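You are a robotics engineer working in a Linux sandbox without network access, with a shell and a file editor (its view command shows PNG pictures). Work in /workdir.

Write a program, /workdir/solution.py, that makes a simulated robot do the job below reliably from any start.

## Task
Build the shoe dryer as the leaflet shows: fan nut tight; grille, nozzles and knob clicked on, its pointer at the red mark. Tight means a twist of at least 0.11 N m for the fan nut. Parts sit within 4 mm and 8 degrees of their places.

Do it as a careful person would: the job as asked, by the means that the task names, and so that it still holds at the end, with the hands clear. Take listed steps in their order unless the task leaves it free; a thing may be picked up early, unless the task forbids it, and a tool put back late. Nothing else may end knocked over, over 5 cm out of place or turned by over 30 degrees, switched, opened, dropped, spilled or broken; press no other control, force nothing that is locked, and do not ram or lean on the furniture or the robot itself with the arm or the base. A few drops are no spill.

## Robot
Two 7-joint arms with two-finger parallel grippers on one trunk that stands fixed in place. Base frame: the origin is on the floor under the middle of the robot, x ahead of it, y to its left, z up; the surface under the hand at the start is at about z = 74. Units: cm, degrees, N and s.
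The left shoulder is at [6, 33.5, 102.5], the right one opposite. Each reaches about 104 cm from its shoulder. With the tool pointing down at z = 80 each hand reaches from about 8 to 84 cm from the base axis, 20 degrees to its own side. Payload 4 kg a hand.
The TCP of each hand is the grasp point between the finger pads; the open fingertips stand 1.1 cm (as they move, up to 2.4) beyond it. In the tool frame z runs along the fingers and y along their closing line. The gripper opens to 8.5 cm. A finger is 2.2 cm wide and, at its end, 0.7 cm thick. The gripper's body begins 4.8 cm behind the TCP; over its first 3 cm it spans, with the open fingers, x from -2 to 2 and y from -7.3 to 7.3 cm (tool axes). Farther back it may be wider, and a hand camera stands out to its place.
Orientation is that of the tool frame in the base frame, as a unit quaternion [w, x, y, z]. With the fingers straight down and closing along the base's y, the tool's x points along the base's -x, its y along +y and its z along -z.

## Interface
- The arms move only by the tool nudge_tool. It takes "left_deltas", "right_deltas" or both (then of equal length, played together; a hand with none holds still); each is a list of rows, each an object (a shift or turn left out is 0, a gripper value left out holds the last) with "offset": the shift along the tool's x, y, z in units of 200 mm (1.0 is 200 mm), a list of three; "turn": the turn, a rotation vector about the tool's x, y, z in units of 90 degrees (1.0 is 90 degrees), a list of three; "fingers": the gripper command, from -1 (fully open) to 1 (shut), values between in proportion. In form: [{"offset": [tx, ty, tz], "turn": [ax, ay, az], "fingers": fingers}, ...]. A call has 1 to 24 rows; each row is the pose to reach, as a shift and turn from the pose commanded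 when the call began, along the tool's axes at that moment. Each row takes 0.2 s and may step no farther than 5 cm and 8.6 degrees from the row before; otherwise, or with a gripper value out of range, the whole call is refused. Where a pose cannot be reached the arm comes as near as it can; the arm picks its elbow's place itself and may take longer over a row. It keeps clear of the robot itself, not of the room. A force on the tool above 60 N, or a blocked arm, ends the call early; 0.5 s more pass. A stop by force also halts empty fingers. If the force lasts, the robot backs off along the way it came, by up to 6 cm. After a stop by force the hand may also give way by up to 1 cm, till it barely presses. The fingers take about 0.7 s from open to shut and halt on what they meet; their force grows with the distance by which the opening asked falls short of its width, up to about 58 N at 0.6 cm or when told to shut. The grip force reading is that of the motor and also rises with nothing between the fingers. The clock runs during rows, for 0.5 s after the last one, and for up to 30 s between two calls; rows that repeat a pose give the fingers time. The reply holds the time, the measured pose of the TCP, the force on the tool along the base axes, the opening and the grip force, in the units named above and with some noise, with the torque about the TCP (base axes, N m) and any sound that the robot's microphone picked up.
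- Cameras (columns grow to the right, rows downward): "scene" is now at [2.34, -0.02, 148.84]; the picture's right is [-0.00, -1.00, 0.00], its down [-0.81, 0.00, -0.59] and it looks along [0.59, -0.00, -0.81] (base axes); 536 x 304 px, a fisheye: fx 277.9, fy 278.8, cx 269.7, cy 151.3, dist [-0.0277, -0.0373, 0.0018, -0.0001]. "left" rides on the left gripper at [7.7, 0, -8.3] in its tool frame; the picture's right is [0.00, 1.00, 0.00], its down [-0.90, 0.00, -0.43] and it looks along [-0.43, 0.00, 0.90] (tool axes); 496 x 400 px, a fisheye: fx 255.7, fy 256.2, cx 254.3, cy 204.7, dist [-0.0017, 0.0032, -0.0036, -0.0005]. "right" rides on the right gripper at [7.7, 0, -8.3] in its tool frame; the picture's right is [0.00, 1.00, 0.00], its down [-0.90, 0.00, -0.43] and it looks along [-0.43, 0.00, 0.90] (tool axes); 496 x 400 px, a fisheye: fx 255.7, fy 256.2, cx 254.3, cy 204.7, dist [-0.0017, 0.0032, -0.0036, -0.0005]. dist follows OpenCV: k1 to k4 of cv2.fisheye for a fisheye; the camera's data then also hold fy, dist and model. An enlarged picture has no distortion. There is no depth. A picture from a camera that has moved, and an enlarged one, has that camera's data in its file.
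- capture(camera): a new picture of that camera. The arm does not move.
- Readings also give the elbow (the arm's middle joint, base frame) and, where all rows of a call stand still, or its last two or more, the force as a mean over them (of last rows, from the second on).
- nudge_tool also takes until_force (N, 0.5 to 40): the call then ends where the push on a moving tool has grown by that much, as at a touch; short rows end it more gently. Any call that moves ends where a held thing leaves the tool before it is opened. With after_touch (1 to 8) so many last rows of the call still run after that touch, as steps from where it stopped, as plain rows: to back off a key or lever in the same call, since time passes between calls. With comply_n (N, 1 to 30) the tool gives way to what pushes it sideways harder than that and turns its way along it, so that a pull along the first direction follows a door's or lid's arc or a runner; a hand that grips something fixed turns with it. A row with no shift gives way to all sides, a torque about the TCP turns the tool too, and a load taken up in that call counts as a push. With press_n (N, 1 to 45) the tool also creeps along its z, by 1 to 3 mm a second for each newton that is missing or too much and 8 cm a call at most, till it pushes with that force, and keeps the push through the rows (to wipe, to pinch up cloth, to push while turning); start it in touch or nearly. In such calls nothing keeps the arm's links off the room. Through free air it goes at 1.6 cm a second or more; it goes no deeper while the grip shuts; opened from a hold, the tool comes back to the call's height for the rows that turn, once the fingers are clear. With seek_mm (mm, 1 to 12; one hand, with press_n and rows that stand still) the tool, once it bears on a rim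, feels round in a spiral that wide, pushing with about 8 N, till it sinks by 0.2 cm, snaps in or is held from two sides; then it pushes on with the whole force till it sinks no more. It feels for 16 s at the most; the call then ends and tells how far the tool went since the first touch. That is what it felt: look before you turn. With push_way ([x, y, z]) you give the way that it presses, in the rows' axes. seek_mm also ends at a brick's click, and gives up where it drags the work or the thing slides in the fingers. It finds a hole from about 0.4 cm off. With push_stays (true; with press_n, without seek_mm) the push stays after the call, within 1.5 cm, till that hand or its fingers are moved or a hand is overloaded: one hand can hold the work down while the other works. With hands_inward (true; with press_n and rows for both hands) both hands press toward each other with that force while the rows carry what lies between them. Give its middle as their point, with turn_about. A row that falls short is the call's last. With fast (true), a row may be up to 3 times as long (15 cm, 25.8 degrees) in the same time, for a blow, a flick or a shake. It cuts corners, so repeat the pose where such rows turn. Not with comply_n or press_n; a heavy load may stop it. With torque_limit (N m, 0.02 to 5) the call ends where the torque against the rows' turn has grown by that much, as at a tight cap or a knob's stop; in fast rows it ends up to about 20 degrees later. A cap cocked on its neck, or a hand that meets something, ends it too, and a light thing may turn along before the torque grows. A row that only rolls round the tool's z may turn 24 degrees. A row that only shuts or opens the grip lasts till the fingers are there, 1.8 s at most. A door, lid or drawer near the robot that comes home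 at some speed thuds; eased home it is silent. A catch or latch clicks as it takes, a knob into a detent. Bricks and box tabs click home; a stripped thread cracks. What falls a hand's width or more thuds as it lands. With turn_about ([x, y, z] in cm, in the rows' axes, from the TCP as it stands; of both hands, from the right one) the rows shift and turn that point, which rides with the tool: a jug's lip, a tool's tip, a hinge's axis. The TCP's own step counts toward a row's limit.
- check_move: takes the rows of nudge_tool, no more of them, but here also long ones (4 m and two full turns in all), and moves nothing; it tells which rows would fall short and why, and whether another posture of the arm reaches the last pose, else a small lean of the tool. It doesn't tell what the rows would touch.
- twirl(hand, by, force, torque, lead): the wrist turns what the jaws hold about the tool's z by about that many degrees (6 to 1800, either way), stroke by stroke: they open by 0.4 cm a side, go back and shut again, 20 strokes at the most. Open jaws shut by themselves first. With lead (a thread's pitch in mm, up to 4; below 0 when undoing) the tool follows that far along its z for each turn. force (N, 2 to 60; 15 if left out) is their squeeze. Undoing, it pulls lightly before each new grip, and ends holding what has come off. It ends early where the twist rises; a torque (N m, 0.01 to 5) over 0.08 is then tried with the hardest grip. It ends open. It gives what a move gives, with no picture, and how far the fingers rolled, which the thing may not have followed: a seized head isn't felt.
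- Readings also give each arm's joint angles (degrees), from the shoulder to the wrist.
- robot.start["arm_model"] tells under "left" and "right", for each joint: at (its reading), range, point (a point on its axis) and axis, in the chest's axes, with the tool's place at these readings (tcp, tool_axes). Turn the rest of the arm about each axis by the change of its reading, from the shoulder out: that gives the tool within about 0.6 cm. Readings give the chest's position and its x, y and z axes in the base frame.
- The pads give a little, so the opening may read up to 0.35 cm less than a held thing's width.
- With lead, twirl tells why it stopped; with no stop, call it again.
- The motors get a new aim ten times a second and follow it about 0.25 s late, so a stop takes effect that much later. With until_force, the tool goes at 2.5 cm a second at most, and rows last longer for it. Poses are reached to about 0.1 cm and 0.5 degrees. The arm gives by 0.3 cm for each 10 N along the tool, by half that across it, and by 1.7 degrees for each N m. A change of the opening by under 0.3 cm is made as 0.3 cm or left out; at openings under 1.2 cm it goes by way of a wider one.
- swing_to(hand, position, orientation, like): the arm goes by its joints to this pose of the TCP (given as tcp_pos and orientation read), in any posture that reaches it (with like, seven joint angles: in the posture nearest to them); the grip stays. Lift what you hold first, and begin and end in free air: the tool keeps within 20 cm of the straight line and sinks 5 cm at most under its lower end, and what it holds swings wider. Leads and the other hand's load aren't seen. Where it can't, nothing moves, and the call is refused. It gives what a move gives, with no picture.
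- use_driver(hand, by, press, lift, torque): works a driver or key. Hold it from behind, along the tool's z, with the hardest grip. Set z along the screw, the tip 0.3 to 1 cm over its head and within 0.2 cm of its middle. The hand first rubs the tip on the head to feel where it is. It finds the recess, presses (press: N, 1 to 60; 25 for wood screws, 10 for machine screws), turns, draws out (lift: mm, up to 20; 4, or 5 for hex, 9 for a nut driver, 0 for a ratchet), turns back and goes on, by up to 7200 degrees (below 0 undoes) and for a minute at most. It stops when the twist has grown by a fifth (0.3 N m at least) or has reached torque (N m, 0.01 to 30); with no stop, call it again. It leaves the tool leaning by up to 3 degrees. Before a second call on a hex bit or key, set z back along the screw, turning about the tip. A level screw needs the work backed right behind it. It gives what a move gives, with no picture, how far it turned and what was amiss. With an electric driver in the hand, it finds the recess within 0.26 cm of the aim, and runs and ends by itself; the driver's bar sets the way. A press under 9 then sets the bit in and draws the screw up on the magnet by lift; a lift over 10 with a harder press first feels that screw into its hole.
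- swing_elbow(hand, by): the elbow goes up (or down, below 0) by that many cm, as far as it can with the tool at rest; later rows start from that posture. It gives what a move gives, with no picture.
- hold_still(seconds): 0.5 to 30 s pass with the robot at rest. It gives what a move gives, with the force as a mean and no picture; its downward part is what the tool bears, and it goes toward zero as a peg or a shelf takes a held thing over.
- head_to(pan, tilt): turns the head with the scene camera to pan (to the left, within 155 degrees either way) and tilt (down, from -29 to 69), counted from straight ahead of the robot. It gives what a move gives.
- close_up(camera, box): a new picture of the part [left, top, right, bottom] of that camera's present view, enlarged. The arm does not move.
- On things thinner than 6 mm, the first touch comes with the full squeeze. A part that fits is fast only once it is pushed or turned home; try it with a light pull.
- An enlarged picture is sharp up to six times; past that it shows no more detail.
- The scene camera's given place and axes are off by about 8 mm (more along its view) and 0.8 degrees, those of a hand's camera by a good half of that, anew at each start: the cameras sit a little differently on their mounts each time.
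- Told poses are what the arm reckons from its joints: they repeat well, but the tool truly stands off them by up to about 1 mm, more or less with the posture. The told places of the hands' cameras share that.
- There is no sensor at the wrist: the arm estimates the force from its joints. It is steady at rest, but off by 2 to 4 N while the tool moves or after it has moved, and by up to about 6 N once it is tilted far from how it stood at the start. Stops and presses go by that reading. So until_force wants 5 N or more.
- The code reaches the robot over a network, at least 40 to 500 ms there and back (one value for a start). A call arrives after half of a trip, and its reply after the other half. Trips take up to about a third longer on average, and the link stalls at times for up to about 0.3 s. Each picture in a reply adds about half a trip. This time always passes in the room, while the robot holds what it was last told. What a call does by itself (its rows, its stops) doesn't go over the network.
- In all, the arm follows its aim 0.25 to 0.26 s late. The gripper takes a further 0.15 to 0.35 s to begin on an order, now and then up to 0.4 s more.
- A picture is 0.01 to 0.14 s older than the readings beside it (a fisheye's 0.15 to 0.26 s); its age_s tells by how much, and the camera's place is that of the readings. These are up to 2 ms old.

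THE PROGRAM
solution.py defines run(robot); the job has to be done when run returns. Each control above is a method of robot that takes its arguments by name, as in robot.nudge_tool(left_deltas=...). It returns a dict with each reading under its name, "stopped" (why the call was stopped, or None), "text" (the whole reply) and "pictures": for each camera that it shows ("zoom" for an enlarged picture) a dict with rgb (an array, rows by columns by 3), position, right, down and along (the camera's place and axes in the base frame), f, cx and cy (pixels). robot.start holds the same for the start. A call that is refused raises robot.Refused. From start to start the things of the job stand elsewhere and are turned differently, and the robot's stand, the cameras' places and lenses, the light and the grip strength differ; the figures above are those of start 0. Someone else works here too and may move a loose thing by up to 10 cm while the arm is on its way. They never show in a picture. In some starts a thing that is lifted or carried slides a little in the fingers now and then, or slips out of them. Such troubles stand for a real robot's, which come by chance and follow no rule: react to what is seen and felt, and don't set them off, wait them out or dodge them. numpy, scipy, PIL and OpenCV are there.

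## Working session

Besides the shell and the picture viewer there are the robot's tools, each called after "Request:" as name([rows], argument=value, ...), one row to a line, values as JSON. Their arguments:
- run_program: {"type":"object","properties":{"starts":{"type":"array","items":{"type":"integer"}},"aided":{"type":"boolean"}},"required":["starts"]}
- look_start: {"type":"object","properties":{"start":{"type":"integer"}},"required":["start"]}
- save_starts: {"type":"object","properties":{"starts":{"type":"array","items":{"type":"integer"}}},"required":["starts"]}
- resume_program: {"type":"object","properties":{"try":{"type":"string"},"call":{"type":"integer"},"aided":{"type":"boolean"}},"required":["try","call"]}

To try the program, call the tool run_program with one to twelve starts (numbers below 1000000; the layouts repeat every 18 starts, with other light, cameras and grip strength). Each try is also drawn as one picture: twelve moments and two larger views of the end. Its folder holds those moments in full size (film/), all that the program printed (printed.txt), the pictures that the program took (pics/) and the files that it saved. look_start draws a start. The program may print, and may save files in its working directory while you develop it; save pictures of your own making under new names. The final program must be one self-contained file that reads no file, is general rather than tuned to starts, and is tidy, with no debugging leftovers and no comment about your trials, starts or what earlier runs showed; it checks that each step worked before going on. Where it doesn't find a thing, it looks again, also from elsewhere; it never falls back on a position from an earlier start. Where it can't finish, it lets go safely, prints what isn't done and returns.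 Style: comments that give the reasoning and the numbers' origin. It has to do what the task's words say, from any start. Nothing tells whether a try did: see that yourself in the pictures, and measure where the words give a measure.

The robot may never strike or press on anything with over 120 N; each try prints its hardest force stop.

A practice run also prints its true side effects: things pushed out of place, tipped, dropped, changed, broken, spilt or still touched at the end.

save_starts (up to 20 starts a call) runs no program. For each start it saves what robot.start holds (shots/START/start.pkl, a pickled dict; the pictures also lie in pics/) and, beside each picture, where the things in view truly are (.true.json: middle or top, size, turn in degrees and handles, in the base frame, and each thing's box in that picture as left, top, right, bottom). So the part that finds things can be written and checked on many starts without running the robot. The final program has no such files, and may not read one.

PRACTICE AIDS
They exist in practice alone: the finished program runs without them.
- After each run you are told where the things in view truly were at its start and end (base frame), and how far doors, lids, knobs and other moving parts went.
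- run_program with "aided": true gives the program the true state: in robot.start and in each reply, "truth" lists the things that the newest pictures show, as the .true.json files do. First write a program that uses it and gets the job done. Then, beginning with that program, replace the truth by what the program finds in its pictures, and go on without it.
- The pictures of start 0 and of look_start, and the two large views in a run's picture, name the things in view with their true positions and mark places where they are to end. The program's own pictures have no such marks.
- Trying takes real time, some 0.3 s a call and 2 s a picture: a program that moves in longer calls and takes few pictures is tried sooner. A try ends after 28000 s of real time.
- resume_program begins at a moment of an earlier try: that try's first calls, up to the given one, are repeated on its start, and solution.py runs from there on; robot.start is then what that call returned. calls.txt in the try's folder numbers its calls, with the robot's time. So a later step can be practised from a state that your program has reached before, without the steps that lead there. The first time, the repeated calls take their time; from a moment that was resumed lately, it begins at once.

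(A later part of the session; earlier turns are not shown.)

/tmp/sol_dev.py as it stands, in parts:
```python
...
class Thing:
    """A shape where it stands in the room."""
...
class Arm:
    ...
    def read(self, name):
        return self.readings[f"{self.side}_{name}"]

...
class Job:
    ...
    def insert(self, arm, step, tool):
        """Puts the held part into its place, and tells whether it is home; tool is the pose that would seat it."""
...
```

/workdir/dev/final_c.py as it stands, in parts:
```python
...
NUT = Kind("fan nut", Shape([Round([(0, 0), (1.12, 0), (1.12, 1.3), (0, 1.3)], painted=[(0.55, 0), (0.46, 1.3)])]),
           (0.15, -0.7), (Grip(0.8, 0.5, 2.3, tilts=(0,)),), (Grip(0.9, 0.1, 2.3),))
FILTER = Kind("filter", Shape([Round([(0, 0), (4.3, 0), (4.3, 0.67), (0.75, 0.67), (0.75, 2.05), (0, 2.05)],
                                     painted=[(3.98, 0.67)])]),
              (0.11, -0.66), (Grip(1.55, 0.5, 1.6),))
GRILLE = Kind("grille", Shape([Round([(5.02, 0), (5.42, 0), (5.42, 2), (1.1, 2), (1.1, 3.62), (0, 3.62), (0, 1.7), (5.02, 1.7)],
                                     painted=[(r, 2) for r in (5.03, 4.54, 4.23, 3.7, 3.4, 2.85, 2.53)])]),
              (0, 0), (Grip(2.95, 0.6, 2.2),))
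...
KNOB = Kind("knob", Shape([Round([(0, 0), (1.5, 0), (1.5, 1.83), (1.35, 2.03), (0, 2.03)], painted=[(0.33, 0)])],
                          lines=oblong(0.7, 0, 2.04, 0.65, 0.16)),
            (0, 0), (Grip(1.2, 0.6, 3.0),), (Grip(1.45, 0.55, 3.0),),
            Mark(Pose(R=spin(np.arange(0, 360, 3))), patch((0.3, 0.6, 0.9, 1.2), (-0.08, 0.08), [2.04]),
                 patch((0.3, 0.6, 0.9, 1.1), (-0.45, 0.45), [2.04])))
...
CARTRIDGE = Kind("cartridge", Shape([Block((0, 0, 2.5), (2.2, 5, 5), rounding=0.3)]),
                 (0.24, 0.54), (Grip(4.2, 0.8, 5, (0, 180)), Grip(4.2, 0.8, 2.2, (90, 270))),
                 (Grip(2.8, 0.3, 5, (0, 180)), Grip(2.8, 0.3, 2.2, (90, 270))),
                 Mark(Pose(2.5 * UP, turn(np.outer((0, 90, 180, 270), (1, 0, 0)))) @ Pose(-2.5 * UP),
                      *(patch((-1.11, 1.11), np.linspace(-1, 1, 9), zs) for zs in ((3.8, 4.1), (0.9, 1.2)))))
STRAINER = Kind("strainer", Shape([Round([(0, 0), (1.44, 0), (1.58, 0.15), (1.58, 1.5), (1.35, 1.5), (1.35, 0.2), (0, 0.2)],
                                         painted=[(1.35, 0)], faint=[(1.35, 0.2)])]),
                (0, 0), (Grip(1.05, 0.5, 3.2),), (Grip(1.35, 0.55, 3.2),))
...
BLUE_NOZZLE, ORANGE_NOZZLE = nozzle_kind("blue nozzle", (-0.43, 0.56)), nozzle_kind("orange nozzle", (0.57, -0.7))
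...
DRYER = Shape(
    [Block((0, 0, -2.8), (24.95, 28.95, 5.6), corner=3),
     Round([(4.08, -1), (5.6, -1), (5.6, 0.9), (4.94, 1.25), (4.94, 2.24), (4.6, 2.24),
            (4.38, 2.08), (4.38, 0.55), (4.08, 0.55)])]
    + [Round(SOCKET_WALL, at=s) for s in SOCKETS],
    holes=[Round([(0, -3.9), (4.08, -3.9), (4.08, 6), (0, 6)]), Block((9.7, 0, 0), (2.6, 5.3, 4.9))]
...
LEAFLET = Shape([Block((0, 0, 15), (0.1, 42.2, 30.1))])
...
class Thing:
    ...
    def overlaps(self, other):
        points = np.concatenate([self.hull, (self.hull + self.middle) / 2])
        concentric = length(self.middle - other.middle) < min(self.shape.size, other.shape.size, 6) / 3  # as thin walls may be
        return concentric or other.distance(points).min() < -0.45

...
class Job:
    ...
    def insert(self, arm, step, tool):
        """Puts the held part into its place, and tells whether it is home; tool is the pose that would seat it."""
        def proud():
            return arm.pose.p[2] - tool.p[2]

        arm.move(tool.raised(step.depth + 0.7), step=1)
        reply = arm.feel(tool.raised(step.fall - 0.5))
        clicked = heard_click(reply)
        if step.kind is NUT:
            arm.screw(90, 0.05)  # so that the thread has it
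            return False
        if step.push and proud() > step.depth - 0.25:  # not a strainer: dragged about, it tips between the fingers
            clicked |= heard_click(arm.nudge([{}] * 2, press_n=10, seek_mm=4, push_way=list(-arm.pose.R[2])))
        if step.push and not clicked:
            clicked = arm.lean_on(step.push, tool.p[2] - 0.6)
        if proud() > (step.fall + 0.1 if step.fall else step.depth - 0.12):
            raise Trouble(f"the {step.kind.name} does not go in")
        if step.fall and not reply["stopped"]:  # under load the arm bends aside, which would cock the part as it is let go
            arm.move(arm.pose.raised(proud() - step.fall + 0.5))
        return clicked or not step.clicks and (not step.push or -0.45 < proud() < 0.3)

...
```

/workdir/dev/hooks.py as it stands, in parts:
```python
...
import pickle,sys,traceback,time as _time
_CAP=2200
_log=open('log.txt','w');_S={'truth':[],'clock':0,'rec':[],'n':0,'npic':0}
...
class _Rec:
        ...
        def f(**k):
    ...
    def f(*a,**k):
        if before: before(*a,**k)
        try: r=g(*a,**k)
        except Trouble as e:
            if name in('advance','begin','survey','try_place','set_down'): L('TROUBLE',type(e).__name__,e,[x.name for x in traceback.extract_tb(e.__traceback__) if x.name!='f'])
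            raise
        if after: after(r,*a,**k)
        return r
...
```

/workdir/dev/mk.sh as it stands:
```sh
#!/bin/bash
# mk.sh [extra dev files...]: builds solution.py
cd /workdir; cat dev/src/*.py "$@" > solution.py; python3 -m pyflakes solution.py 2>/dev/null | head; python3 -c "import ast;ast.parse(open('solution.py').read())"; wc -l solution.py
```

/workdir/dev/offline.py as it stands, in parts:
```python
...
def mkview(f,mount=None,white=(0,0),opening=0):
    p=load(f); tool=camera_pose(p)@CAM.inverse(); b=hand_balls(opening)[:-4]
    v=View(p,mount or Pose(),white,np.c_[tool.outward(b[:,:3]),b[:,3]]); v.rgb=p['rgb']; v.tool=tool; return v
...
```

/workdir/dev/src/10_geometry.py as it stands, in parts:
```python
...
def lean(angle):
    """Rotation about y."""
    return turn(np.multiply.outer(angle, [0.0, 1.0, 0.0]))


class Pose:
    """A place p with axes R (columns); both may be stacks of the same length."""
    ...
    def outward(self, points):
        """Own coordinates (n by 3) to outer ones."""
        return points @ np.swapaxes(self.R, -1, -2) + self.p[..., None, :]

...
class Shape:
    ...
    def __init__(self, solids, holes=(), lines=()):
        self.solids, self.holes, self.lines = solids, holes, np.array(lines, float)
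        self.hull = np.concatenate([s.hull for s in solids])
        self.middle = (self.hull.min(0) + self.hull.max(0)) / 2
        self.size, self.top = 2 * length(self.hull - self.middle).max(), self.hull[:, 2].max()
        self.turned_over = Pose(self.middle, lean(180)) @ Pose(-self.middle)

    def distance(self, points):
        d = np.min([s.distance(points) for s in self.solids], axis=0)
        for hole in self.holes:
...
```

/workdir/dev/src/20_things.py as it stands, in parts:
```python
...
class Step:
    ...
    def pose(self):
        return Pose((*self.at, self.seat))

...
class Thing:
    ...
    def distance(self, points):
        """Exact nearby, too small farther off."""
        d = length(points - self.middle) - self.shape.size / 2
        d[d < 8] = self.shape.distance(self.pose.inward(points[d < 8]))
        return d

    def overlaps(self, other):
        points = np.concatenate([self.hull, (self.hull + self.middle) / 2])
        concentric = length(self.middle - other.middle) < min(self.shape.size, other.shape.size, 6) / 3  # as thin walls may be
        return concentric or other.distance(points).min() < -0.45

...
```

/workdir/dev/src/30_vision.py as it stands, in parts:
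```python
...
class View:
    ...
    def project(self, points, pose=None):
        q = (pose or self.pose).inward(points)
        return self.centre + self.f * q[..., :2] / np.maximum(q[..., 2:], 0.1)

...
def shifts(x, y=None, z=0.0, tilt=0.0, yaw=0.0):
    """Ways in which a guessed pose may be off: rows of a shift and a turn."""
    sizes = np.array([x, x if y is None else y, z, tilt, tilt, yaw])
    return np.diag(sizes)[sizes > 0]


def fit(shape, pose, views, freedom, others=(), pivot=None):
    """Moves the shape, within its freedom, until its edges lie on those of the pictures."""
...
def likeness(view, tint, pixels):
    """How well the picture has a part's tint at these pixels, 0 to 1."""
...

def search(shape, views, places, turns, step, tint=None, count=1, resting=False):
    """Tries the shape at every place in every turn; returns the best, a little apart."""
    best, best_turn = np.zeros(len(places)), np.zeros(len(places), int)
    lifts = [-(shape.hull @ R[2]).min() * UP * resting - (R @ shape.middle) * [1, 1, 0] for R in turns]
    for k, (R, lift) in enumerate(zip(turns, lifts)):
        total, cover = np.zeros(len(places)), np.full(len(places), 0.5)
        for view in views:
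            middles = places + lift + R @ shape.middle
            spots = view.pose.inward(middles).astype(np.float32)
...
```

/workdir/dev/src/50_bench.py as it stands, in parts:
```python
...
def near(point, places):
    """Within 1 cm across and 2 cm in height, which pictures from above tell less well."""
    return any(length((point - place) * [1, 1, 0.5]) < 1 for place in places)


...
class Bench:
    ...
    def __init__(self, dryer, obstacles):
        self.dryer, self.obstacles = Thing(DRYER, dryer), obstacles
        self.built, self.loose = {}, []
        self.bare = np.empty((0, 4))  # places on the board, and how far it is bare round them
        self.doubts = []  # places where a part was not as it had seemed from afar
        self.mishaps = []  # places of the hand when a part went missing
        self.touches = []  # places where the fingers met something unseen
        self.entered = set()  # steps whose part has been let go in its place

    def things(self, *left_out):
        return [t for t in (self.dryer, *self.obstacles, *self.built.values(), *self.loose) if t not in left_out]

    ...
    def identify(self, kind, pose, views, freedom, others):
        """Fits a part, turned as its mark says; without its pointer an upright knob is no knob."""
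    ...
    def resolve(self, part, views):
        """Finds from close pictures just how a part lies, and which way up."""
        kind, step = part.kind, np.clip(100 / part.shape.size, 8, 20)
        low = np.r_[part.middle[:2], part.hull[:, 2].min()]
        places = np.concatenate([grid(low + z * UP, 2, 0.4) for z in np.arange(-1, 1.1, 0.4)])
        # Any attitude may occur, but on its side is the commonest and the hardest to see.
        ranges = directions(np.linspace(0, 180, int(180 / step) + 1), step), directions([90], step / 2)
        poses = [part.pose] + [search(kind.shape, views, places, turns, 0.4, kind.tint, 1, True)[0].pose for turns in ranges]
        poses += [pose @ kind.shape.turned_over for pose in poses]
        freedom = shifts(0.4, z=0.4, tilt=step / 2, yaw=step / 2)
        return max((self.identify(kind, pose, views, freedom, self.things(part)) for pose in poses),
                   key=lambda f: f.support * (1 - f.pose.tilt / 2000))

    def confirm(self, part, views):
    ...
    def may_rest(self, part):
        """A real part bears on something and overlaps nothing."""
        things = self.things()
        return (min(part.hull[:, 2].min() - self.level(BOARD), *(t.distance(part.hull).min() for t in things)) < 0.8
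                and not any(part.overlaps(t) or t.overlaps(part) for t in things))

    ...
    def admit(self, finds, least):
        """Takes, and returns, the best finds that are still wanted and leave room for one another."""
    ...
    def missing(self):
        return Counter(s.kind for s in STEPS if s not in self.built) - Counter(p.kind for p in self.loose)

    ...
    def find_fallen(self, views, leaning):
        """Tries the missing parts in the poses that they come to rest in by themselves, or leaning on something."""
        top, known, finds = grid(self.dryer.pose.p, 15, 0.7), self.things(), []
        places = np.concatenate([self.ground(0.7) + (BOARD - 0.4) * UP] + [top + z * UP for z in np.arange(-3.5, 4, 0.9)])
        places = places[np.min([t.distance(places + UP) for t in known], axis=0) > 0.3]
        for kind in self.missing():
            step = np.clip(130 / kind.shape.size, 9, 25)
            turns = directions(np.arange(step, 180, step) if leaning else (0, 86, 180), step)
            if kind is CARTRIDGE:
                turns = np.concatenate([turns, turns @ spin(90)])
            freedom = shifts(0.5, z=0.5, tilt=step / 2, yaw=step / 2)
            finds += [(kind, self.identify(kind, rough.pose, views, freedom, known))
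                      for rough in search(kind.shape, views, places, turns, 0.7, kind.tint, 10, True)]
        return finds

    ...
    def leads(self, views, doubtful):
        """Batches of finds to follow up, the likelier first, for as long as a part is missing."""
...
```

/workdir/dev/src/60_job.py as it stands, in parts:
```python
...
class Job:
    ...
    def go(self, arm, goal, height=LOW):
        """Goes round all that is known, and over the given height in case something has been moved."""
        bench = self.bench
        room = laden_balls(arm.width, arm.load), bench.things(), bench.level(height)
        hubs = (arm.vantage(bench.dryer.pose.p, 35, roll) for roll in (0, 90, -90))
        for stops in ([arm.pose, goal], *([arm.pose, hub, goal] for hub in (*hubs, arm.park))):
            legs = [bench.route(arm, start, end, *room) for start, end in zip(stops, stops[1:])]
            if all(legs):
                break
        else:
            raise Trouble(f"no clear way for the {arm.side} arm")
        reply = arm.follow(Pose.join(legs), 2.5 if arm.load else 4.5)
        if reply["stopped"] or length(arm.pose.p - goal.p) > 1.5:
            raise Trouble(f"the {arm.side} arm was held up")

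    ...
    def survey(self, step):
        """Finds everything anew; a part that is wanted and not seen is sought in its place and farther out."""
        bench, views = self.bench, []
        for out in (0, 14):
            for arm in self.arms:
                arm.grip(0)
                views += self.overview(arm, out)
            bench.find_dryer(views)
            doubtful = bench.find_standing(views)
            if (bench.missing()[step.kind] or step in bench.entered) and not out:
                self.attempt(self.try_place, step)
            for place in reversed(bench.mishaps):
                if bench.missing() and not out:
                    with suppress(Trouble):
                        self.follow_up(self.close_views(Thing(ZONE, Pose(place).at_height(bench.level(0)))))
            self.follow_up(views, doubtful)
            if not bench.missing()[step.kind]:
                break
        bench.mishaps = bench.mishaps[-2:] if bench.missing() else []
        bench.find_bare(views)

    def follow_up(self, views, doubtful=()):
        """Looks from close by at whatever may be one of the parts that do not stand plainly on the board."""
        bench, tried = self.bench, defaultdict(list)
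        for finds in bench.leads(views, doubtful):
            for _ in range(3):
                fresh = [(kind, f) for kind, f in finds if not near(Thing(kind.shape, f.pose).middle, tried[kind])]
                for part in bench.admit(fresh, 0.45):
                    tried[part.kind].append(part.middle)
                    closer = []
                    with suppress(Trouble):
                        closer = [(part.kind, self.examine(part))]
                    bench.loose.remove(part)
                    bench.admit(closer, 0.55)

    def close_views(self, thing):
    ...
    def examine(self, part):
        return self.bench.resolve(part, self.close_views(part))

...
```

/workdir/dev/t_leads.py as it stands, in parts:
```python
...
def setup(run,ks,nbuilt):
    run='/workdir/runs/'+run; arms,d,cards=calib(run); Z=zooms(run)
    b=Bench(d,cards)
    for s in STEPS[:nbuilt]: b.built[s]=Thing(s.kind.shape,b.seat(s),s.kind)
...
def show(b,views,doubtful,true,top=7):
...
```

```bash
cd /workdir; cp -r dev/src dev/src_c; python3 - <<'E'
import sys; sys.path.insert(0,'dev'); from ed import sub
sub('10_geometry.py','''        self.turned_over = Pose(self.middle, lean(180)) @ Pose(-self.middle)
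''','''        self.turned_over = Pose(self.middle, lean(180)) @ Pose(-self.middle)
        inner = (self.hull + self.middle) / 2
        self.body = np.concatenate([self.hull, inner[self.distance(inner) < 0]])  # points on and in its material
''')
sub('20_things.py','''        points = np.concatenate([self.hull, (self.hull + self.middle) / 2])
''','')
sub('20_things.py','other.distance(points).min() < -0.45','other.distance(self.pose.outward(self.shape.body)).min() < -0.45')
sub('30_vision.py','''def search(shape''','''def tinted(kind, found):
    """How well a find has the part's tint just inside the edges that were found, 0 to 1."""
    insides = [(view, found.pose.outward(0.7 * points + 0.3 * kind.shape.middle)) for view, points, *_ in found.matches]
    return np.concatenate([[0]] + [likeness(view, kind.tint, view.project(points[None]))[0]
                                   for view, points in insides if len(points)]).mean()


def search(shape''')
sub('50_bench.py','''            finds += [(kind, self.identify(kind, rough.pose, views, freedom, known))
                      for rough in search(kind.shape, views, places, turns, 0.7, kind.tint, 10, True)]
''','''            for rough in search(kind.shape, views, places, turns, 0.7, kind.tint, 10, True):
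                found = self.identify(kind, rough.pose, views, freedom, known)
                # By its edges alone the board's wooden rim passes for a small part on its side.
                finds.append((kind, replace(found, count=found.count * tinted(kind, found))))
''')
sub('50_bench.py','''        freedom = shifts(0.4, z=0.4, tilt=step / 2, yaw=step / 2)
        return max((self.identify(kind, pose, views, freedom, self.things(part)) for pose in poses),
                   key=lambda f: f.support * (1 - f.pose.tilt / 2000))
''','''        freedom, others = shifts(0.4, z=0.4, tilt=step / 2, yaw=step / 2), self.things(part)
        found = max((self.identify(kind, pose, views, freedom, others) for pose in poses),
                    key=lambda f: f.support * (1 - f.pose.tilt / 2000))
        # Each posture of the arm is off by up to 1 mm, which is several pixels here, so each picture is judged by itself.
        # A real part then shows at least 0.6 of its edges, a look-alike at most 0.54.
        alone = [fit(kind.shape, found.pose, [view], shifts(0.07, z=0.07), others) for view in views]
        return replace(found, score=max(found.score, sum(f.score * f.count for f in alone) / (sum(f.count for f in alone) + 1)))
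''')
E
cat >> dev/t_leads.py <<'E'
    b,views,doubtful,arms,Z=setup('036_start2028',(212,214,216,218,222,225,227,229),4)
    print(b.dryer.pose.p,{k.name:n for k,n in b.missing().items()}); true=np.array([47.5,-21.8,76.4])
    show(b,views,doubtful,true,4)
    zv=[mkview(Z[k],*arms[1]) for k in (238,240,242)]; print('zone',[np.round(v.pose.p) for v in zv]); show(b,zv,(),true,4)
E
sed -i 's/top=7/top=3/' dev/t_leads.py; cd dev; python3 t_leads.py
```

```text
[49.06008304  2.98470191 80.38577547] {'fan nut': 1}
nut [50.25413337  1.80989147 79.66827887] 0.7387636471160726 51.871870506853575 [ 1.19405033 -1.17481043 -0.7174966 ] True
 batch 14 7s
    0 fan nut [50.3  1.7 79.4] tilt 9 score 0.43 n 125 sup 16 rest True dbl False <== TRUE
    1 fan nut [ 43.4 -20.4  75.8] tilt 0 score 0.37 n 127 sup 9 rest False dbl False 
    2 fan nut [ 45.8 -43.7  76. ] tilt 78 score 0.51 n 17 sup 4 rest True dbl False 
 batch 0 10s
 batch 24 34s
    0 fan nut [50.3  1.7 79.4] tilt 9 score 0.43 n 125 sup 16 rest True dbl False <== TRUE
    1 fan nut [50.3  1.8 79.8] tilt 46 score 0.41 n 140 sup 15 rest False dbl False <== TRUE
    2 fan nut [ 43.4 -20.4  75.8] tilt 0 score 0.37 n 127 sup 9 rest False dbl False 
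zone [array([ 59.,  -3., 110.]), array([ 42.,  14., 109.]), array([ 38.,  -7., 108.])]
 batch 10 4s
    0 fan nut [50.2  1.8 79.6] tilt 9 score 0.50 n 90 sup 18 rest False dbl False <== TRUE
    1 fan nut [48.9  0.5 82.9] tilt 172 score 0.37 n 41 sup 3 rest True dbl False 
    2 fan nut [ 42.4 -11.4  85.1] tilt 77 score 0.33 n 68 sup 2 rest False dbl False 
 batch 0 5s
 batch 20 18s
    0 fan nut [50.3  1.8 79.7] tilt 129 score 0.66 n 107 sup 39 rest True dbl False <== TRUE
    1 fan nut [52.1 48.  75.4] tilt 30 score 0.67 n 59 sup 22 rest True dbl False 
    2 fan nut [50.2  1.8 79.6] tilt 9 score 0.50 n 90 sup 18 rest False dbl False <== TRUE
[49.07166901 -1.99545032 80.35492196] {'knob': 1}
 batch 17 7s
    0 knob [40.5  8.8 80.9] tilt 174 score 0.50 n 202 sup 41 rest True dbl True 
    1 knob [ 40.6 -12.8  80.8] tilt 176 score 0.48 n 198 sup 37 rest True dbl True 
    2 knob [37.8 18.7 75.2] tilt 169 score 0.53 n 97 sup 22 rest False dbl False 
    3 knob [58.9 -2.6 79.2] tilt 89 score 0.53 n 91 sup 21 rest True dbl False 
    16 knob [ 47.6 -21.8  76. ] tilt 0 score 0.09 n 205 sup -43 rest True dbl False <== TRUE
 batch 1 9s
    0 knob [ 47.6 -22.   75.9] tilt 0 score 0.50 n 203 sup 41 rest True dbl False <== TRUE
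 batch 27 33s
    0 knob [40.5  8.8 80.9] tilt 174 score 0.50 n 202 sup 41 rest True dbl True 
    1 knob [40.5  8.8 80.9] tilt 173 score 0.50 n 201 sup 41 rest True dbl True 
    2 knob [ 40.6 -12.8  80.8] tilt 175 score 0.49 n 202 sup 39 rest True dbl True 
    3 knob [ 40.6 -12.8  80.8] tilt 176 score 0.48 n 198 sup 37 rest True dbl True 
    26 knob [ 47.6 -21.8  76. ] tilt 0 score 0.09 n 205 sup -43 rest True dbl False <== TRUE
zone [array([ 62., -14., 107.]), array([ 41., -21., 110.]), array([ 55., -31., 107.])]
 batch 10 3s
    0 knob [ 57.5 -12.8  80.9] tilt 174 score 0.45 n 124 sup 19 rest True dbl True 
    1 knob [54.8 48.  76. ] tilt 89 score 0.98 n 19 sup 13 rest True dbl False 
    2 knob [54.8 50.1 76. ] tilt 89 score 0.98 n 19 sup 13 rest True dbl False 
    3 knob [54.8 52.2 76. ] tilt 89 score 0.98 n 19 sup 13 rest True dbl False 
 batch 6 5s
    0 knob [ 47.6 -21.5  75.9] tilt 0 score 0.50 n 189 sup 38 rest True dbl False <== TRUE
    1 knob [49.6 25.  75.9] tilt 0 score 0.50 n 24 sup 5 rest False dbl False 
    2 knob [60.6 46.5 75.9] tilt 0 score 0.50 n 20 sup 4 rest True dbl False 
    3 knob [50.1 41.  75.9] tilt 0 score 0.50 n 18 sup 4 rest False dbl False 
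 batch 20 16s
    0 knob [ 57.5 -12.8  80.9] tilt 174 score 0.45 n 124 sup 19 rest True dbl True 
    1 knob [40.3  9.8 81.4] tilt 150 score 0.68 n 37 sup 14 rest False dbl False 
    2 knob [41.9  8.3 80.4] tilt 149 score 0.70 n 33 sup 13 rest False dbl False 
    3 knob [54.8 48.  76. ] tilt 89 score 0.98 n 19 sup 13 rest True dbl False 
```

```bash
cd /workdir; python3 - <<'E'
import sys; sys.path.insert(0,'dev'); from ed import sub
sub('50_bench.py','''        self.entered = set()''','''        self.ruled_out = defaultdict(list)  # for each kind, the places that this survey has seen from close by
        self.entered = set()''')
sub('60_job.py','''        bench, views = self.bench, []
        for out in (0, 14):''','''        bench, views = self.bench, []
        bench.ruled_out.clear()
        for out in (0, 14):''')
sub('60_job.py','''        bench, tried = self.bench, defaultdict(list)
        for finds in bench.leads(views, doubtful):
            for _ in range(3):
                fresh = [(kind, f) for kind, f in finds if not near(Thing(kind.shape, f.pose).middle, tried[kind])]
                for part in bench.admit(fresh, 0.45):
                    tried[part.kind].append(part.middle)
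                    closer = []
                    with suppress(Trouble):
                        closer = [(part.kind, self.examine(part))]
                    bench.loose.remove(part)
                    bench.admit(closer, 0.55)
''','''        bench = self.bench
        for finds in bench.leads(views, doubtful):
            for _ in range(3):
                fresh = [(kind, f) for kind, f in finds if not near(Thing(kind.shape, f.pose).middle, bench.ruled_out[kind])]
                for part in bench.admit(fresh, 0.4):
                    closer = []
                    with suppress(Trouble):
                        closer = [(part.kind, self.examine(part))]
                    bench.loose.remove(part)
                    if not any(near(part.middle, [found.middle]) for found in bench.admit(closer, 0.56)):
                        bench.ruled_out[part.kind].append(part.middle)
''')
E
sed -i 's/the places that this survey has seen from close by/where this survey has looked for it in vain/' dev/src/50_bench.py
sed -i 's/^_CAP=2200/_CAP=3000/' dev/hooks.py; dev/mk.sh dev/hooks.py; df -h /workdir | tail -1; cat dev/lg.sh dev/sum.sh
```

```text
1880 solution.py
/dev/vda        252G  3.8G   78G   5% /
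#!/bin/bash
# lg.sh run from to : compact log between call numbers
awk -v a=$2 -v b=$3 '{n=substr($1,2)+0} n>=a&&n<=b' /workdir/runs/$1/log.txt | sed 's/stopped in row [0-9]* ([a-z]* hand): //; s/the force on the tool changed by as much as was asked.*/touch/; s/nudge_tool //; s/ \[-\?0.0, -\?0.0, -\?0.0\]//; s/the commanded pose.*//' | cut -c1-${4:-190}
#!/bin/bash
# sum.sh run [from to]: the story of a run
awk -v a=${2:-0} -v b=${3:-99999} '{n=substr($1,2)+0} n>=a&&n<=b' /workdir/runs/$1/log.txt | grep -E "DROP|RESULT|TROUBLE|examined|plan |fit pick|survey:" | grep -v injected | sed "s/TROUBLE Trouble/T:/; s/\['advance.*//; s/ shown.*err/ err/; s/dryer \[.*odd/odd/; s/merit //; s/, /,/g" | awk '/examined/{split($0,x,"score "); if (x[2]+0<0.45) {f++; next}} /plan /{p=$0;sub(/^[^ ]* [^ ]* */,"",p);next} /fit pick/{print $1,p,"|",$(NF-5),$(NF-4),$(NF-3),$(NF-2),$(NF-1),$NF;next} {if(f){printf "(%d false) ",f;f=0} print}' | cut -c1-${4:-170}
```

Request:
run_program(starts=[2028,2021])

```text
start 2028: the program ran to its end; ended at 1021 s after 457 calls; force stops 0; side effects: none; picture: runs/037_start2028/film.png
truly, at the start (base frame, cm): fan wheel middle [55.3, -26.0, 76.3], turned 33.0 degrees; dust filter middle [27.8, -25.4, 75.9], turned 54.0 degrees; scent cartridge middle [36.0, -34.9, 77.4], turned 14.0 degrees; lint strainer middle [37.5, 19.0, 75.6], turned -90.0 degrees; long air pipe middle [54.1, 42.6, 81.9], turned 58.0 degrees; lint strainer middle [61.0, 42.5, 75.6], turned 117.0 degrees; long air pipe middle [57.5, 26.0, 81.9], turned -90.0 degrees; lint strainer middle [37.5, 33.0, 75.6], turned -90.0 degrees; short air pipe middle [57.5, 19.0, 79.4], turned -90.0 degrees; lint strainer middle [39.8, 42.1, 75.6], turned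 -99.0 degrees; short air pipe middle [57.5, 33.0, 79.4], turned -90.0 degrees; fan nut middle [37.8, -41.0, 75.5], turned -145.0 degrees; fan grille middle [55.5, -39.5, 76.7], turned -90.0 degrees; timer knob middle [46.4, -46.2, 75.9], turned 174.0 degrees; blue shoe nozzle middle [47.0, 19.0, 78.0], turned -90.0 degrees; blue shoe nozzle middle [47.0, 34.0, 78.0], turned -90.0 degrees
truly, at the end (base frame, cm): fan wheel middle [49.1, -2.1, 78.2], turned 49.0 degrees; dust filter middle [49.2, -2.1, 82.0], turned 88.0 degrees; scent cartridge middle [58.8, -2.0, 80.4], turned 90.0 degrees; lint strainer middle [57.6, -12.9, 78.6], turned -135.0 degrees; long air pipe middle [57.6, 8.8, 86.4], turned 15.0 degrees; lint strainer middle [40.6, 8.8, 78.6], turned -128.0 degrees; long air pipe middle [57.6, -12.9, 86.4], turned -165.0 degrees; lint strainer middle [57.6, 8.8, 78.6], turned -105.0 degrees; short air pipe middle [40.6, 8.8, 83.9], turned -98.0 degrees; lint strainer middle [40.6, -12.8, 78.6], turned -140.0 degrees; short air pipe middle [40.6, -12.8, 83.9], turned -150.0 degrees; fan nut middle [49.1, -2.0, 80.3], turned -141.0 degrees; fan grille middle [49.1, -2.0, 83.6], turned -60.0 degrees; timer knob middle [39.3, -2.0, 81.5], turned -90.0 degrees; blue shoe nozzle middle [57.6, -12.9, 95.0], turned -150.0 degrees; blue shoe nozzle middle [57.7, 8.8, 95.0], turned 166.0 degrees
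Trouble: the fingers did not get the knob.
The shoe dryer is built.

start 2021: the program ran to its end; ended at 1090 s after 496 calls; force stops 0; side effects: none; picture: runs/037_start2021/film.png
truly, at the start (base frame, cm): fan wheel middle [56.5, -20.5, 76.3], turned -90.0 degrees; dust filter middle [43.0, -20.4, 75.9], turned -180.0 degrees; scent cartridge middle [32.1, -17.5, 77.4], turned 36.0 degrees; lint strainer middle [31.4, 46.1, 75.6], turned 156.0 degrees; long air pipe middle [60.2, 46.6, 81.9], turned -51.0 degrees; lint strainer middle [37.5, 31.0, 75.6], turned -90.0 degrees; long air pipe middle [57.5, 31.0, 81.9], turned -90.0 degrees; lint strainer middle [37.5, 38.0, 75.6], turned -90.0 degrees; short air pipe middle [57.5, 24.0, 79.4], turned -90.0 degrees; lint strainer middle [37.5, 45.0, 75.6], turned -90.0 degrees; short air pipe middle [57.5, 38.0, 79.4], turned -90.0 degrees; fan nut middle [46.5, -29.3, 75.5], turned 164.0 degrees; fan grille middle [55.5, -34.5, 76.7], turned -90.0 degrees; timer knob middle [38.5, -38.1, 75.9], turned -25.0 degrees; blue shoe nozzle middle [47.0, 24.0, 78.0], turned -90.0 degrees; blue shoe nozzle middle [47.0, 39.0, 78.0], turned -90.0 degrees
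truly, at the end (base frame, cm): fan wheel middle [49.0, 3.0, 78.2], turned -65.0 degrees; dust filter middle [49.1, 3.1, 82.1], turned -162.0 degrees; scent cartridge middle [58.8, 2.9, 80.4], turned 90.0 degrees; lint strainer middle [40.6, -7.7, 78.6], turned 87.0 degrees; long air pipe middle [35.2, 34.1, 81.9], turned -67.0 degrees; lint strainer middle [57.6, -7.8, 78.6], turned -120.0 degrees; long air pipe middle [32.2, 22.4, 81.9], turned -120.0 degrees; lint strainer middle [57.5, 13.8, 78.6], turned -90.0 degrees; short air pipe middle [55.7, 27.4, 79.4], turned -75.0 degrees; lint strainer middle [37.4, 44.9, 75.6], turned -90.0 degrees; short air pipe middle [54.2, 46.1, 79.4], turned -105.0 degrees; fan nut middle [49.1, 3.0, 80.3], turned -143.0 degrees; fan grille middle [49.1, 3.0, 83.6], turned -45.0 degrees; timer knob middle [39.3, 3.0, 81.5], turned -90.0 degrees; blue shoe nozzle middle [47.0, 24.0, 78.0], turned -90.0 degrees; blue shoe nozzle middle [47.0, 39.0, 78.0], turned -90.0 degrees
Trouble: the strainer does not go in.
Trouble: the strainer is not as it was seen.
Trouble: the strainer is not as it was seen.
Trouble: the strainer is not as it was seen.
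Not done: 1 x strainer not fitted, 2 x long pipe not fitted, 2 x short pipe not fitted, 2 x blue nozzle not fitted, 2 x orange nozzle not fitted.
```

```bash
cd /workdir; grep -n "== step 9" runs/037_start2021/log.txt | head -1; awk '/== step 9/{f=1} f' runs/037_start2021/log.txt | sed 's/stopped in row [0-9]* ([a-z]* hand): //; s/the force on the tool changed by as much as was asked.*/touch/; s/nudge_tool //; s/ \[-\?0.0, -\?0.0, -\?0.0\]//; s/the commanded pose.*//' | grep -v "fit identify\|fit refined" | cut -c1-170 | head -70
```

```text
167:[286 688s] == step 9 strainer
[286 688s] == step 9 strainer
[286 688s]  plan left tilt 0 merit 3.0 from [57.5, 31.0, 74.8] ptilt 0 to [32.1, 22.5, 74.8]
[289 696s]   fit pick long pipe score 0.70 shown 0.90 n 320 moved [-0.08, -0.05, 0.01] 
[289 696s]   fit pick long pipe score 0.50 shown 1.00 n 357 moved [-0.01, -0.0, -0.0] 
[292 703s]   gripped 3.19
[292 703s]  set_down at [32.1, 22.5, 74.8] tilt 0
[295 708s]   fit see_load long pipe score 0.73 shown 0.93 n 343 moved [0.03, -0.01, 0.06] [-0.1, -0.2, 0.0] 
[297 712s]     {'until_force': 6} z 89.92 F [1.0, -0.8, 0.0] touch
[299 715s]  examine long pipe [32.1, 22.5, 81.8] tilt 0
[305 728s]  swing left [-71.9, 23.1, -62.3, 90.0, 20.6, 79.1, -12.4]
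[308 734s]  examined [32.2, 22.5, 82.0] score 0.77 tilt 0 
[308 734s] == step 9 strainer
[308 734s]  plan left tilt 0 merit -2.0 from [57.5, 31.0, 74.8] ptilt 0 to [40.6, 13.9, 81.4]
[311 751s]   fit pick strainer score 0.24 shown 1.00 n 491 moved [-0.13, -0.0, -0.0] 
[311 751s] TROUBLE Trouble the strainer is not as it was seen ['advance', 'install', 'pick']
[331 779s] survey: missing [] dryer [49.04, 2.97, 80.3] 0.04 odd []
[331 779s] == step 9 strainer
[331 779s]  plan left tilt 0 merit 3.0 from [60.2, 46.6, 74.8] ptilt 0 to [35.0, 34.0, 74.8]
[335 792s]   fit pick long pipe score 0.74 shown 1.00 n 354 moved [-0.08, -0.04, 0.01] 
[335 792s]   fit pick long pipe score 0.54 shown 1.00 n 357 moved [0.0, 0.0, 0.0] 
[338 799s]   gripped 3.15
[338 799s]  set_down at [35.0, 34.0, 74.8] tilt 0
[341 804s]   fit see_load long pipe score 0.71 shown 0.92 n 338 moved [0.04, 0.0, 0.11] [-0.0, -0.1, -0.0] 
[343 808s]     {'until_force': 6} z 89.89 F [-0.4, -0.9, 1.5] touch
[345 811s]  examine long pipe [35.1, 34.0, 81.9] tilt 0
[352 823s]  examined [35.2, 34.0, 82.0] score 0.79 tilt 0 
[352 823s] == step 9 strainer
[352 823s]  plan left tilt 0 merit 3.0 from [57.5, 37.9, 74.8] ptilt 0 to [53.0, 42.5, 74.8]
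[355 838s]   fit pick short pipe score 0.70 shown 0.90 n 456 moved [-0.08, 0.0, 0.02] 
[355 838s]   fit pick short pipe score 0.51 shown 0.99 n 482 moved [-0.01, -0.0, 0.0] 
[358 844s]   gripped 3.19
[358 844s]  set_down at [53.0, 42.5, 74.8] tilt 0
[361 848s]   fit see_load short pipe score 0.67 shown 0.92 n 465 moved [-0.0, 0.02, 0.09] [0.0, 0.2, -0.0] 
[363 852s]     {'until_force': 6} z 84.93 F [1.6, -2.3, 0.7] touch
[365 855s]  examine short pipe [53.1, 42.5, 79.4] tilt 0
[371 862s]  examined [53.2, 42.6, 79.5] score 0.81 tilt 0 
[371 862s] == step 9 strainer
[371 862s]  plan left tilt 0 merit -1.6 from [57.5, 38.0, 74.8] ptilt 0 to [40.5, 13.8, 81.4]
[374 871s]   fit pick strainer score 0.22 shown 1.00 n 489 moved [-0.17, 0.0, -0.0] 
[374 871s] TROUBLE Trouble the strainer is not as it was seen ['advance', 'install', 'pick']
[394 899s] survey: missing [] dryer [49.05, 2.99, 80.3] -0.02 odd []
[394 899s] == step 9 strainer
[394 899s]  plan left tilt 0 merit 3.0 from [57.5, 24.0, 74.8] ptilt 0 to [60.6, 34.5, 74.8]
[398 912s]   fit pick short pipe score 0.71 shown 0.91 n 458 moved [-0.06, 0.06, 0.03] 
[398 912s]   fit pick short pipe score 0.50 shown 0.99 n 480 moved [-0.02, 0.0, 0.0] 
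[401 919s]   gripped 3.09
[401 919s]  set_down at [60.6, 34.5, 74.8] tilt 0
[404 923s]   fit see_load short pipe score 0.66 shown 0.91 n 461 moved [0.0, -0.02, 0.11] [-0.0, 0.4, -0.0] 
[406 926s]     {'until_force': 6} z 84.88 F [1.4, -1.5, 0.7] touch
[408 930s]  examine short pipe [60.6, 34.5, 79.5] tilt 0
[414 937s]  examined [60.6, 34.4, 79.5] score 0.77 tilt 0 
[414 937s] == step 9 strainer
[414 937s]  plan left tilt 0 merit -1.1 from [57.5, 23.9, 74.8] ptilt 0 to [40.6, 13.8, 81.4]
[417 945s]   fit pick strainer score 0.23 shown 1.00 n 489 moved [-0.14, 0.05, -0.0] 
[417 945s] TROUBLE Trouble the strainer is not as it was seen ['advance', 'install', 'pick']
[437 973s] survey: missing [] dryer [49.05, 2.99, 80.3] -0.02 odd []
[437 973s] == step 9 strainer
[437 973s]  plan left tilt 0 merit 3.0 from [53.2, 42.5, 74.8] ptilt 0 to [61.1, 46.5, 74.8]
[441 986s]   fit pick short pipe score 0.73 shown 1.00 n 505 moved [-0.06, 0.1, 0.02] 
[441 986s]   fit pick short pipe score 0.54 shown 1.00 n 480 moved [0.04, 0.0, 0.03] 
[444 992s]   gripped 3.19
[444 992s]  set_down at [61.1, 46.5, 74.8] tilt 0
[447 996s]   fit see_load short pipe score 0.62 shown 0.92 n 467 moved [-0.01, -0.04, 0.11] [0.0, 0.6, -0.0] 
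[449 1000s]     {'until_force': 6} z 84.94 F [1.3, -1.4, 1.6] touch
[451 1003s]  examine short pipe [61.1, 46.4, 79.4] tilt 0
[457 1010s]  examined [61.1, 46.4, 79.4] score 0.81 tilt 0 
[457 1010s] == step 9 strainer
[457 1010s]  plan left tilt 0 merit 3.0 from [61.1, 46.4, 74.8] ptilt 0 to [54.1, 46.0, 74.8]
[460 1021s]   fit pick short pipe score 0.73 shown 1.00 n 507 moved [-0.05, -0.04, 0.02] 
[460 1021s]   fit pick short pipe score 0.52 shown 1.00 n 485 moved [-0.0, -0.01, -0.0] 
```

```bash
cd /workdir; python3 - <<'E'
import sys; sys.path.insert(0,'dev'); from ed import sub
sub('10_geometry.py','''        self.body = np.concatenate([self.hull, inner[self.distance(inner) < 0]])  # points on and in its material
''','''        # Points of the room that it takes up: only the large parts have hollows that another could lie in.
        self.body = np.concatenate([self.hull, inner[(self.distance(inner) < 0) | (self.size < 5)]])
''')
E
sed 's/stopped in row [0-9]* ([a-z]* hand): //; s/the force on the tool changed by as much as was asked.*/touch/; s/nudge_tool //; s/ \[-\?0.0, -\?0.0, -\?0.0\]//; s/the commanded pose.*//' runs/037_start2021/log.txt | awk '/== step 6/{f=1} /== step 9/{f=0} f' | grep -v "fit identify\|fit refined\|fit pick" | cut -c1-150 | head -48
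```

```text
[198 528s] == step 6 strainer
[198 528s]  plan right tilt 10 merit -1.7 from [37.7, 31.0, 74.8] ptilt 0 to [57.4, -7.7, 81.4]
[205 545s]   gripped 3.19
[209 552s]   fit see_load strainer score 0.84 shown 1.00 n 238 moved [0.09, -0.04, -0.03] [0.4, -0.7, -0.0] 
[209 552s]   fit aim dryer score 0.72 shown 0.21 n 197 moved [0.13, -0.14, 0.0] [0.0, 0.0, 0.2] [48.99, 2.99, 80.3]
[209 552s]   fit aim dryer score 0.84 shown 0.74 n 96 moved [0.03, -0.0, -0.03] [57.55, -7.79, 80.27]
[212 558s]   inserted gap 3.63 xy [0.01, 0.05] home True
[215 561s]   inspect proud 0.05
[215 561s] == step 7 strainer
[215 561s]  plan left tilt 0 merit -1.6 from [37.5, 45.0, 74.8] ptilt 0 to [57.5, 13.8, 81.4]
[222 575s]   gripped 3.19
[225 581s]   fit see_load strainer score 0.77 shown 1.00 n 238 moved [0.08, -0.02, 0.12] [-0.1, -0.2, -0.0] 
[225 581s]   fit aim dryer score 0.66 shown 0.22 n 197 moved [-0.05, 0.05, 0.0] [0.0, 0.0, -0.3] [48.94, 3.03, 80.3]
[225 581s]   fit aim dryer score 0.74 shown 1.00 n 136 moved [0.02, -0.01, -0.03] [57.48, 13.81, 80.27]
[227 585s]     {'until_force': 9} z 84.28 F [-0.2, -1.2, 2.2] touch
[227 585s] TROUBLE Trouble the strainer does not go in ['advance', 'install', 'insert']
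[227 585s]  set_down at [37.4, 44.9, 74.8] tilt 0
[230 591s]   fit see_load strainer score 0.89 shown 1.00 n 664 moved [0.07, 0.01, 0.08] [0.1, -0.2, -0.0] 
[232 595s]     {'until_force': 6} z 77.6 F [0.7, -0.6, 0.5] touch
[255 629s] survey: missing [] dryer [49.06, 3.0, 80.3] -0.03 odd []
[255 629s] == step 7 strainer
[255 629s]  plan left tilt 0 merit -1.6 from [37.5, 38.0, 74.8] ptilt 0 to [57.6, 13.8, 81.4]
[262 646s]   gripped 3.09
[265 651s]   fit see_load strainer score 0.78 shown 1.00 n 238 moved [-0.01, 0.01, 0.13] [-0.1, -0.5, -0.0] 
[265 651s]   fit aim dryer score 0.65 shown 0.22 n 199 moved [-0.13, 0.07, 0.0] [0.0, 0.0, -0.1] [48.92, 3.07, 80.3]
[265 651s]   fit aim dryer score 0.74 shown 1.00 n 135 moved [0.01, -0.01, -0.04] [57.47, 13.83, 80.25]
[268 657s]   inserted gap 3.76 xy [0.01, 0.02] home True
[271 660s]   inspect proud 0.14
[271 660s] == step 8 strainer
[271 660s]  plan left tilt 0 merit -1.9 from [31.6, 46.0, 74.8] ptilt 0 to [40.4, -7.7, 81.4]
[277 672s]   gripped 3.15
[281 680s]   fit see_load strainer score 0.86 shown 1.00 n 201 moved [0.04, -0.05, 0.1] [-0.2, -0.2, -0.0] 
[281 680s]   fit aim dryer score 0.56 shown 0.23 n 210 moved [0.11, -0.04, 0.0] [49.04, 3.02, 80.3]
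[281 680s]   fit aim dryer score 0.66 shown 1.00 n 114 moved [0.02, 0.03, 0.02] [40.51, -7.71, 80.32]
[283 685s]     {'until_force': 9} z 84.26 F [0.5, 0.0, 2.3] touch
[283 685s]   inserted gap 3.73 xy [0.05, -0.11] home True
[286 688s]   inspect proud 0.19
```

```bash
cd /workdir; python3 - <<'E'
import glob,re,numpy as np
G=[];T=[]
for f in sorted(glob.glob('runs/0[23]*/log.txt')):
    L=open(f).read().split('\n'); st=None; mv=None; zs=None
    for i,l in enumerate(L):
        m=re.search(r'== step (\d+) (.*)',l)
        if m: st=m.group(2); zs=None
        if st!='strainer': continue
        m=re.search(r'see_load strainer.*moved \[(.*?), (.*?), (.*?)\]',l)
        if m: mv=float(m.group(3))
        m=re.search(r"fit aim dryer.*, ([\d.]+)\]$",l)
        if m and 'n 1' in l and zs is None: zs=float(m.group(1))
        m=re.search(r'inserted gap ([\d.]+)',l)
        if m:
            nx=[x for x in L[i:i+25] if 'inspect' in x]
            t=re.search(r"z ([\d.]+) F",L[i-1])
            G.append((float(m.group(1)),mv,float(t.group(1))-zs if t and zs else np.nan,nx[0].split('inspect')[1].strip() if nx else ''))
        if 'strainer does not go in' in l:
            t=re.search(r"z ([\d.]+) F (\[.*?\])",L[i-1]); T.append((f[5:19],mv,round(float(t.group(1))-zs,2) if t and zs else None,t and t.group(2)))
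g=np.array([x[0] for x in G]); print(len(g),np.percentile(g,[0,5,25,50,75,95,100]))
z=np.array([x[2] for x in G]); print('z over plate when stopped',np.nanpercentile(z,[0,5,50,95,100]).round(2),np.isfinite(z).sum())
print('not home at once',[(x[0],x[3]) for x in G if not x[3].startswith('proud') or float(x[3][6:])>0.7])
print(T)
E
```

```text
88 [3.3    3.4    3.4575 3.53   3.6025 3.723  3.76  ]
z over plate when stopped [3.79 3.8  3.87 4.   4.03] 10
not home at once [(3.57, 'None')]
[('035_start3006/', 0.17, 4.08, '[-1.1, -0.4, 0.2]'), ('037_start2021/', 0.12, 3.98, '[-0.2, -1.2, 2.2]')]
```

```bash
cd /workdir; python3 - <<'E'
import sys; sys.path.insert(0,'dev'); from ed import sub
sub('60_job.py','''        if proud() > (step.fall + 0.1 if step.fall else step.depth - 0.12):''','''        if proud() > (step.fall + 0.2 if step.fall else step.depth - 0.12):''')
E
cd dev; cat > t_ov.py <<'E'
from offline import *
import importlib.util
sp=importlib.util.spec_from_file_location('old','/workdir/dev/final_c.py'); O=importlib.util.module_from_spec(sp); sys.modules['old']=O; sp.loader.exec_module(O)
names='FAN NUT FILTER GRILLE KNOB CARTRIDGE STRAINER LONG_PIPE SHORT_PIPE BLUE_NOZZLE'.split()
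for n in names: s=getattr(S,n).shape; print(n,round(s.size,1),len(s.hull)*2-len(s.body),end='; ')
print('dryer',len(DRYER.hull)*2-len(DRYER.body),'leaflet',len(LEAFLET.hull)*2-len(LEAFLET.body))
rng=np.random.default_rng(0)
for a in names:
  out=[]
  for b in names:
    d=n=0
    for _ in range(60):
        p=np.r_[rng.normal(0,1.5,2),0]
        def ov(M): 
            x,y=M.Thing(getattr(M,a).shape,M.Pose()),M.Thing(getattr(M,b).shape,M.Pose(p)); return x.overlaps(y) or y.overlaps(x)
        o=ov(O); n+=o; d+=o!=ov(S)
    if d: out.append(f'{b} {d}/{n}')
  print(a,out)
E
python3 t_ov.py
```

```text
FAN 8.1 216; NUT 2.6 0; FILTER 8.8 48; GRILLE 11.4 72; KNOB 3.6 0; CARTRIDGE 7.4 0; STRAINER 3.5 0; LONG_PIPE 14.4 0; SHORT_PIPE 9.6 0; BLUE_NOZZLE 7.5 0; dryer 219 leaflet 0
FAN ['NUT 14/44', 'FILTER 6/44', 'KNOB 10/60', 'CARTRIDGE 3/60']
NUT ['FAN 23/47']
FILTER ['FAN 4/41', 'GRILLE 10/43']
GRILLE ['FILTER 10/37', 'KNOB 42/50']
KNOB ['FAN 5/60', 'GRILLE 38/49']
CARTRIDGE []
STRAINER []
LONG_PIPE []
SHORT_PIPE []
BLUE_NOZZLE []
```

```bash
cd /workdir; cp dev/src_c/10_geometry.py dev/src_c/20_things.py dev/src/; python3 - <<'E'
import sys; sys.path.insert(0,'dev'); from ed import sub
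sub('50_bench.py','''        """A real part bears on something and overlaps nothing."""''','''        """A real part bears on something and overlaps nothing; it may lie in a hollow of the dryer or the fitted fan."""''')
sub('50_bench.py','''                and not any(part.overlaps(t) or t.overlaps(part) for t in things))''','''                and not any(part.overlaps(t) or t in self.loose and t.overlaps(part) for t in things))''')
E
diff -r dev/src_c dev/src | grep -c '^[<>]'; cd dev; python3 t_leads.py 2>&1 | grep -E "batch|TRUE|zone" | cut -c1-110
```

```text
41
 batch 14 7s
    0 fan nut [50.3  1.7 79.4] tilt 9 score 0.43 n 125 sup 16 rest True dbl False <== TRUE
 batch 0 11s
 batch 24 36s
    0 fan nut [50.3  1.7 79.4] tilt 9 score 0.43 n 125 sup 16 rest True dbl False <== TRUE
    1 fan nut [50.3  1.8 79.8] tilt 46 score 0.41 n 140 sup 15 rest True dbl False <== TRUE
zone [array([ 59.,  -3., 110.]), array([ 42.,  14., 109.]), array([ 38.,  -7., 108.])]
 batch 10 4s
    0 fan nut [50.2  1.8 79.6] tilt 9 score 0.50 n 90 sup 18 rest True dbl False <== TRUE
 batch 0 6s
 batch 20 20s
    0 fan nut [50.3  1.8 79.7] tilt 129 score 0.66 n 107 sup 39 rest True dbl False <== TRUE
    2 fan nut [50.2  1.8 79.6] tilt 9 score 0.50 n 90 sup 18 rest True dbl False <== TRUE
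 batch 17 8s
    16 knob [ 47.6 -21.8  76. ] tilt 0 score 0.09 n 205 sup -43 rest True dbl False <== TRUE
 batch 1 11s
    0 knob [ 47.6 -22.   75.9] tilt 0 score 0.50 n 203 sup 41 rest True dbl False <== TRUE
 batch 27 37s
    26 knob [ 47.6 -21.8  76. ] tilt 0 score 0.09 n 205 sup -43 rest True dbl False <== TRUE
zone [array([ 62., -14., 107.]), array([ 41., -21., 110.]), array([ 55., -31., 107.])]
 batch 10 3s
 batch 6 5s
    0 knob [ 47.6 -21.5  75.9] tilt 0 score 0.50 n 189 sup 38 rest True dbl False <== TRUE
 batch 20 17s
```

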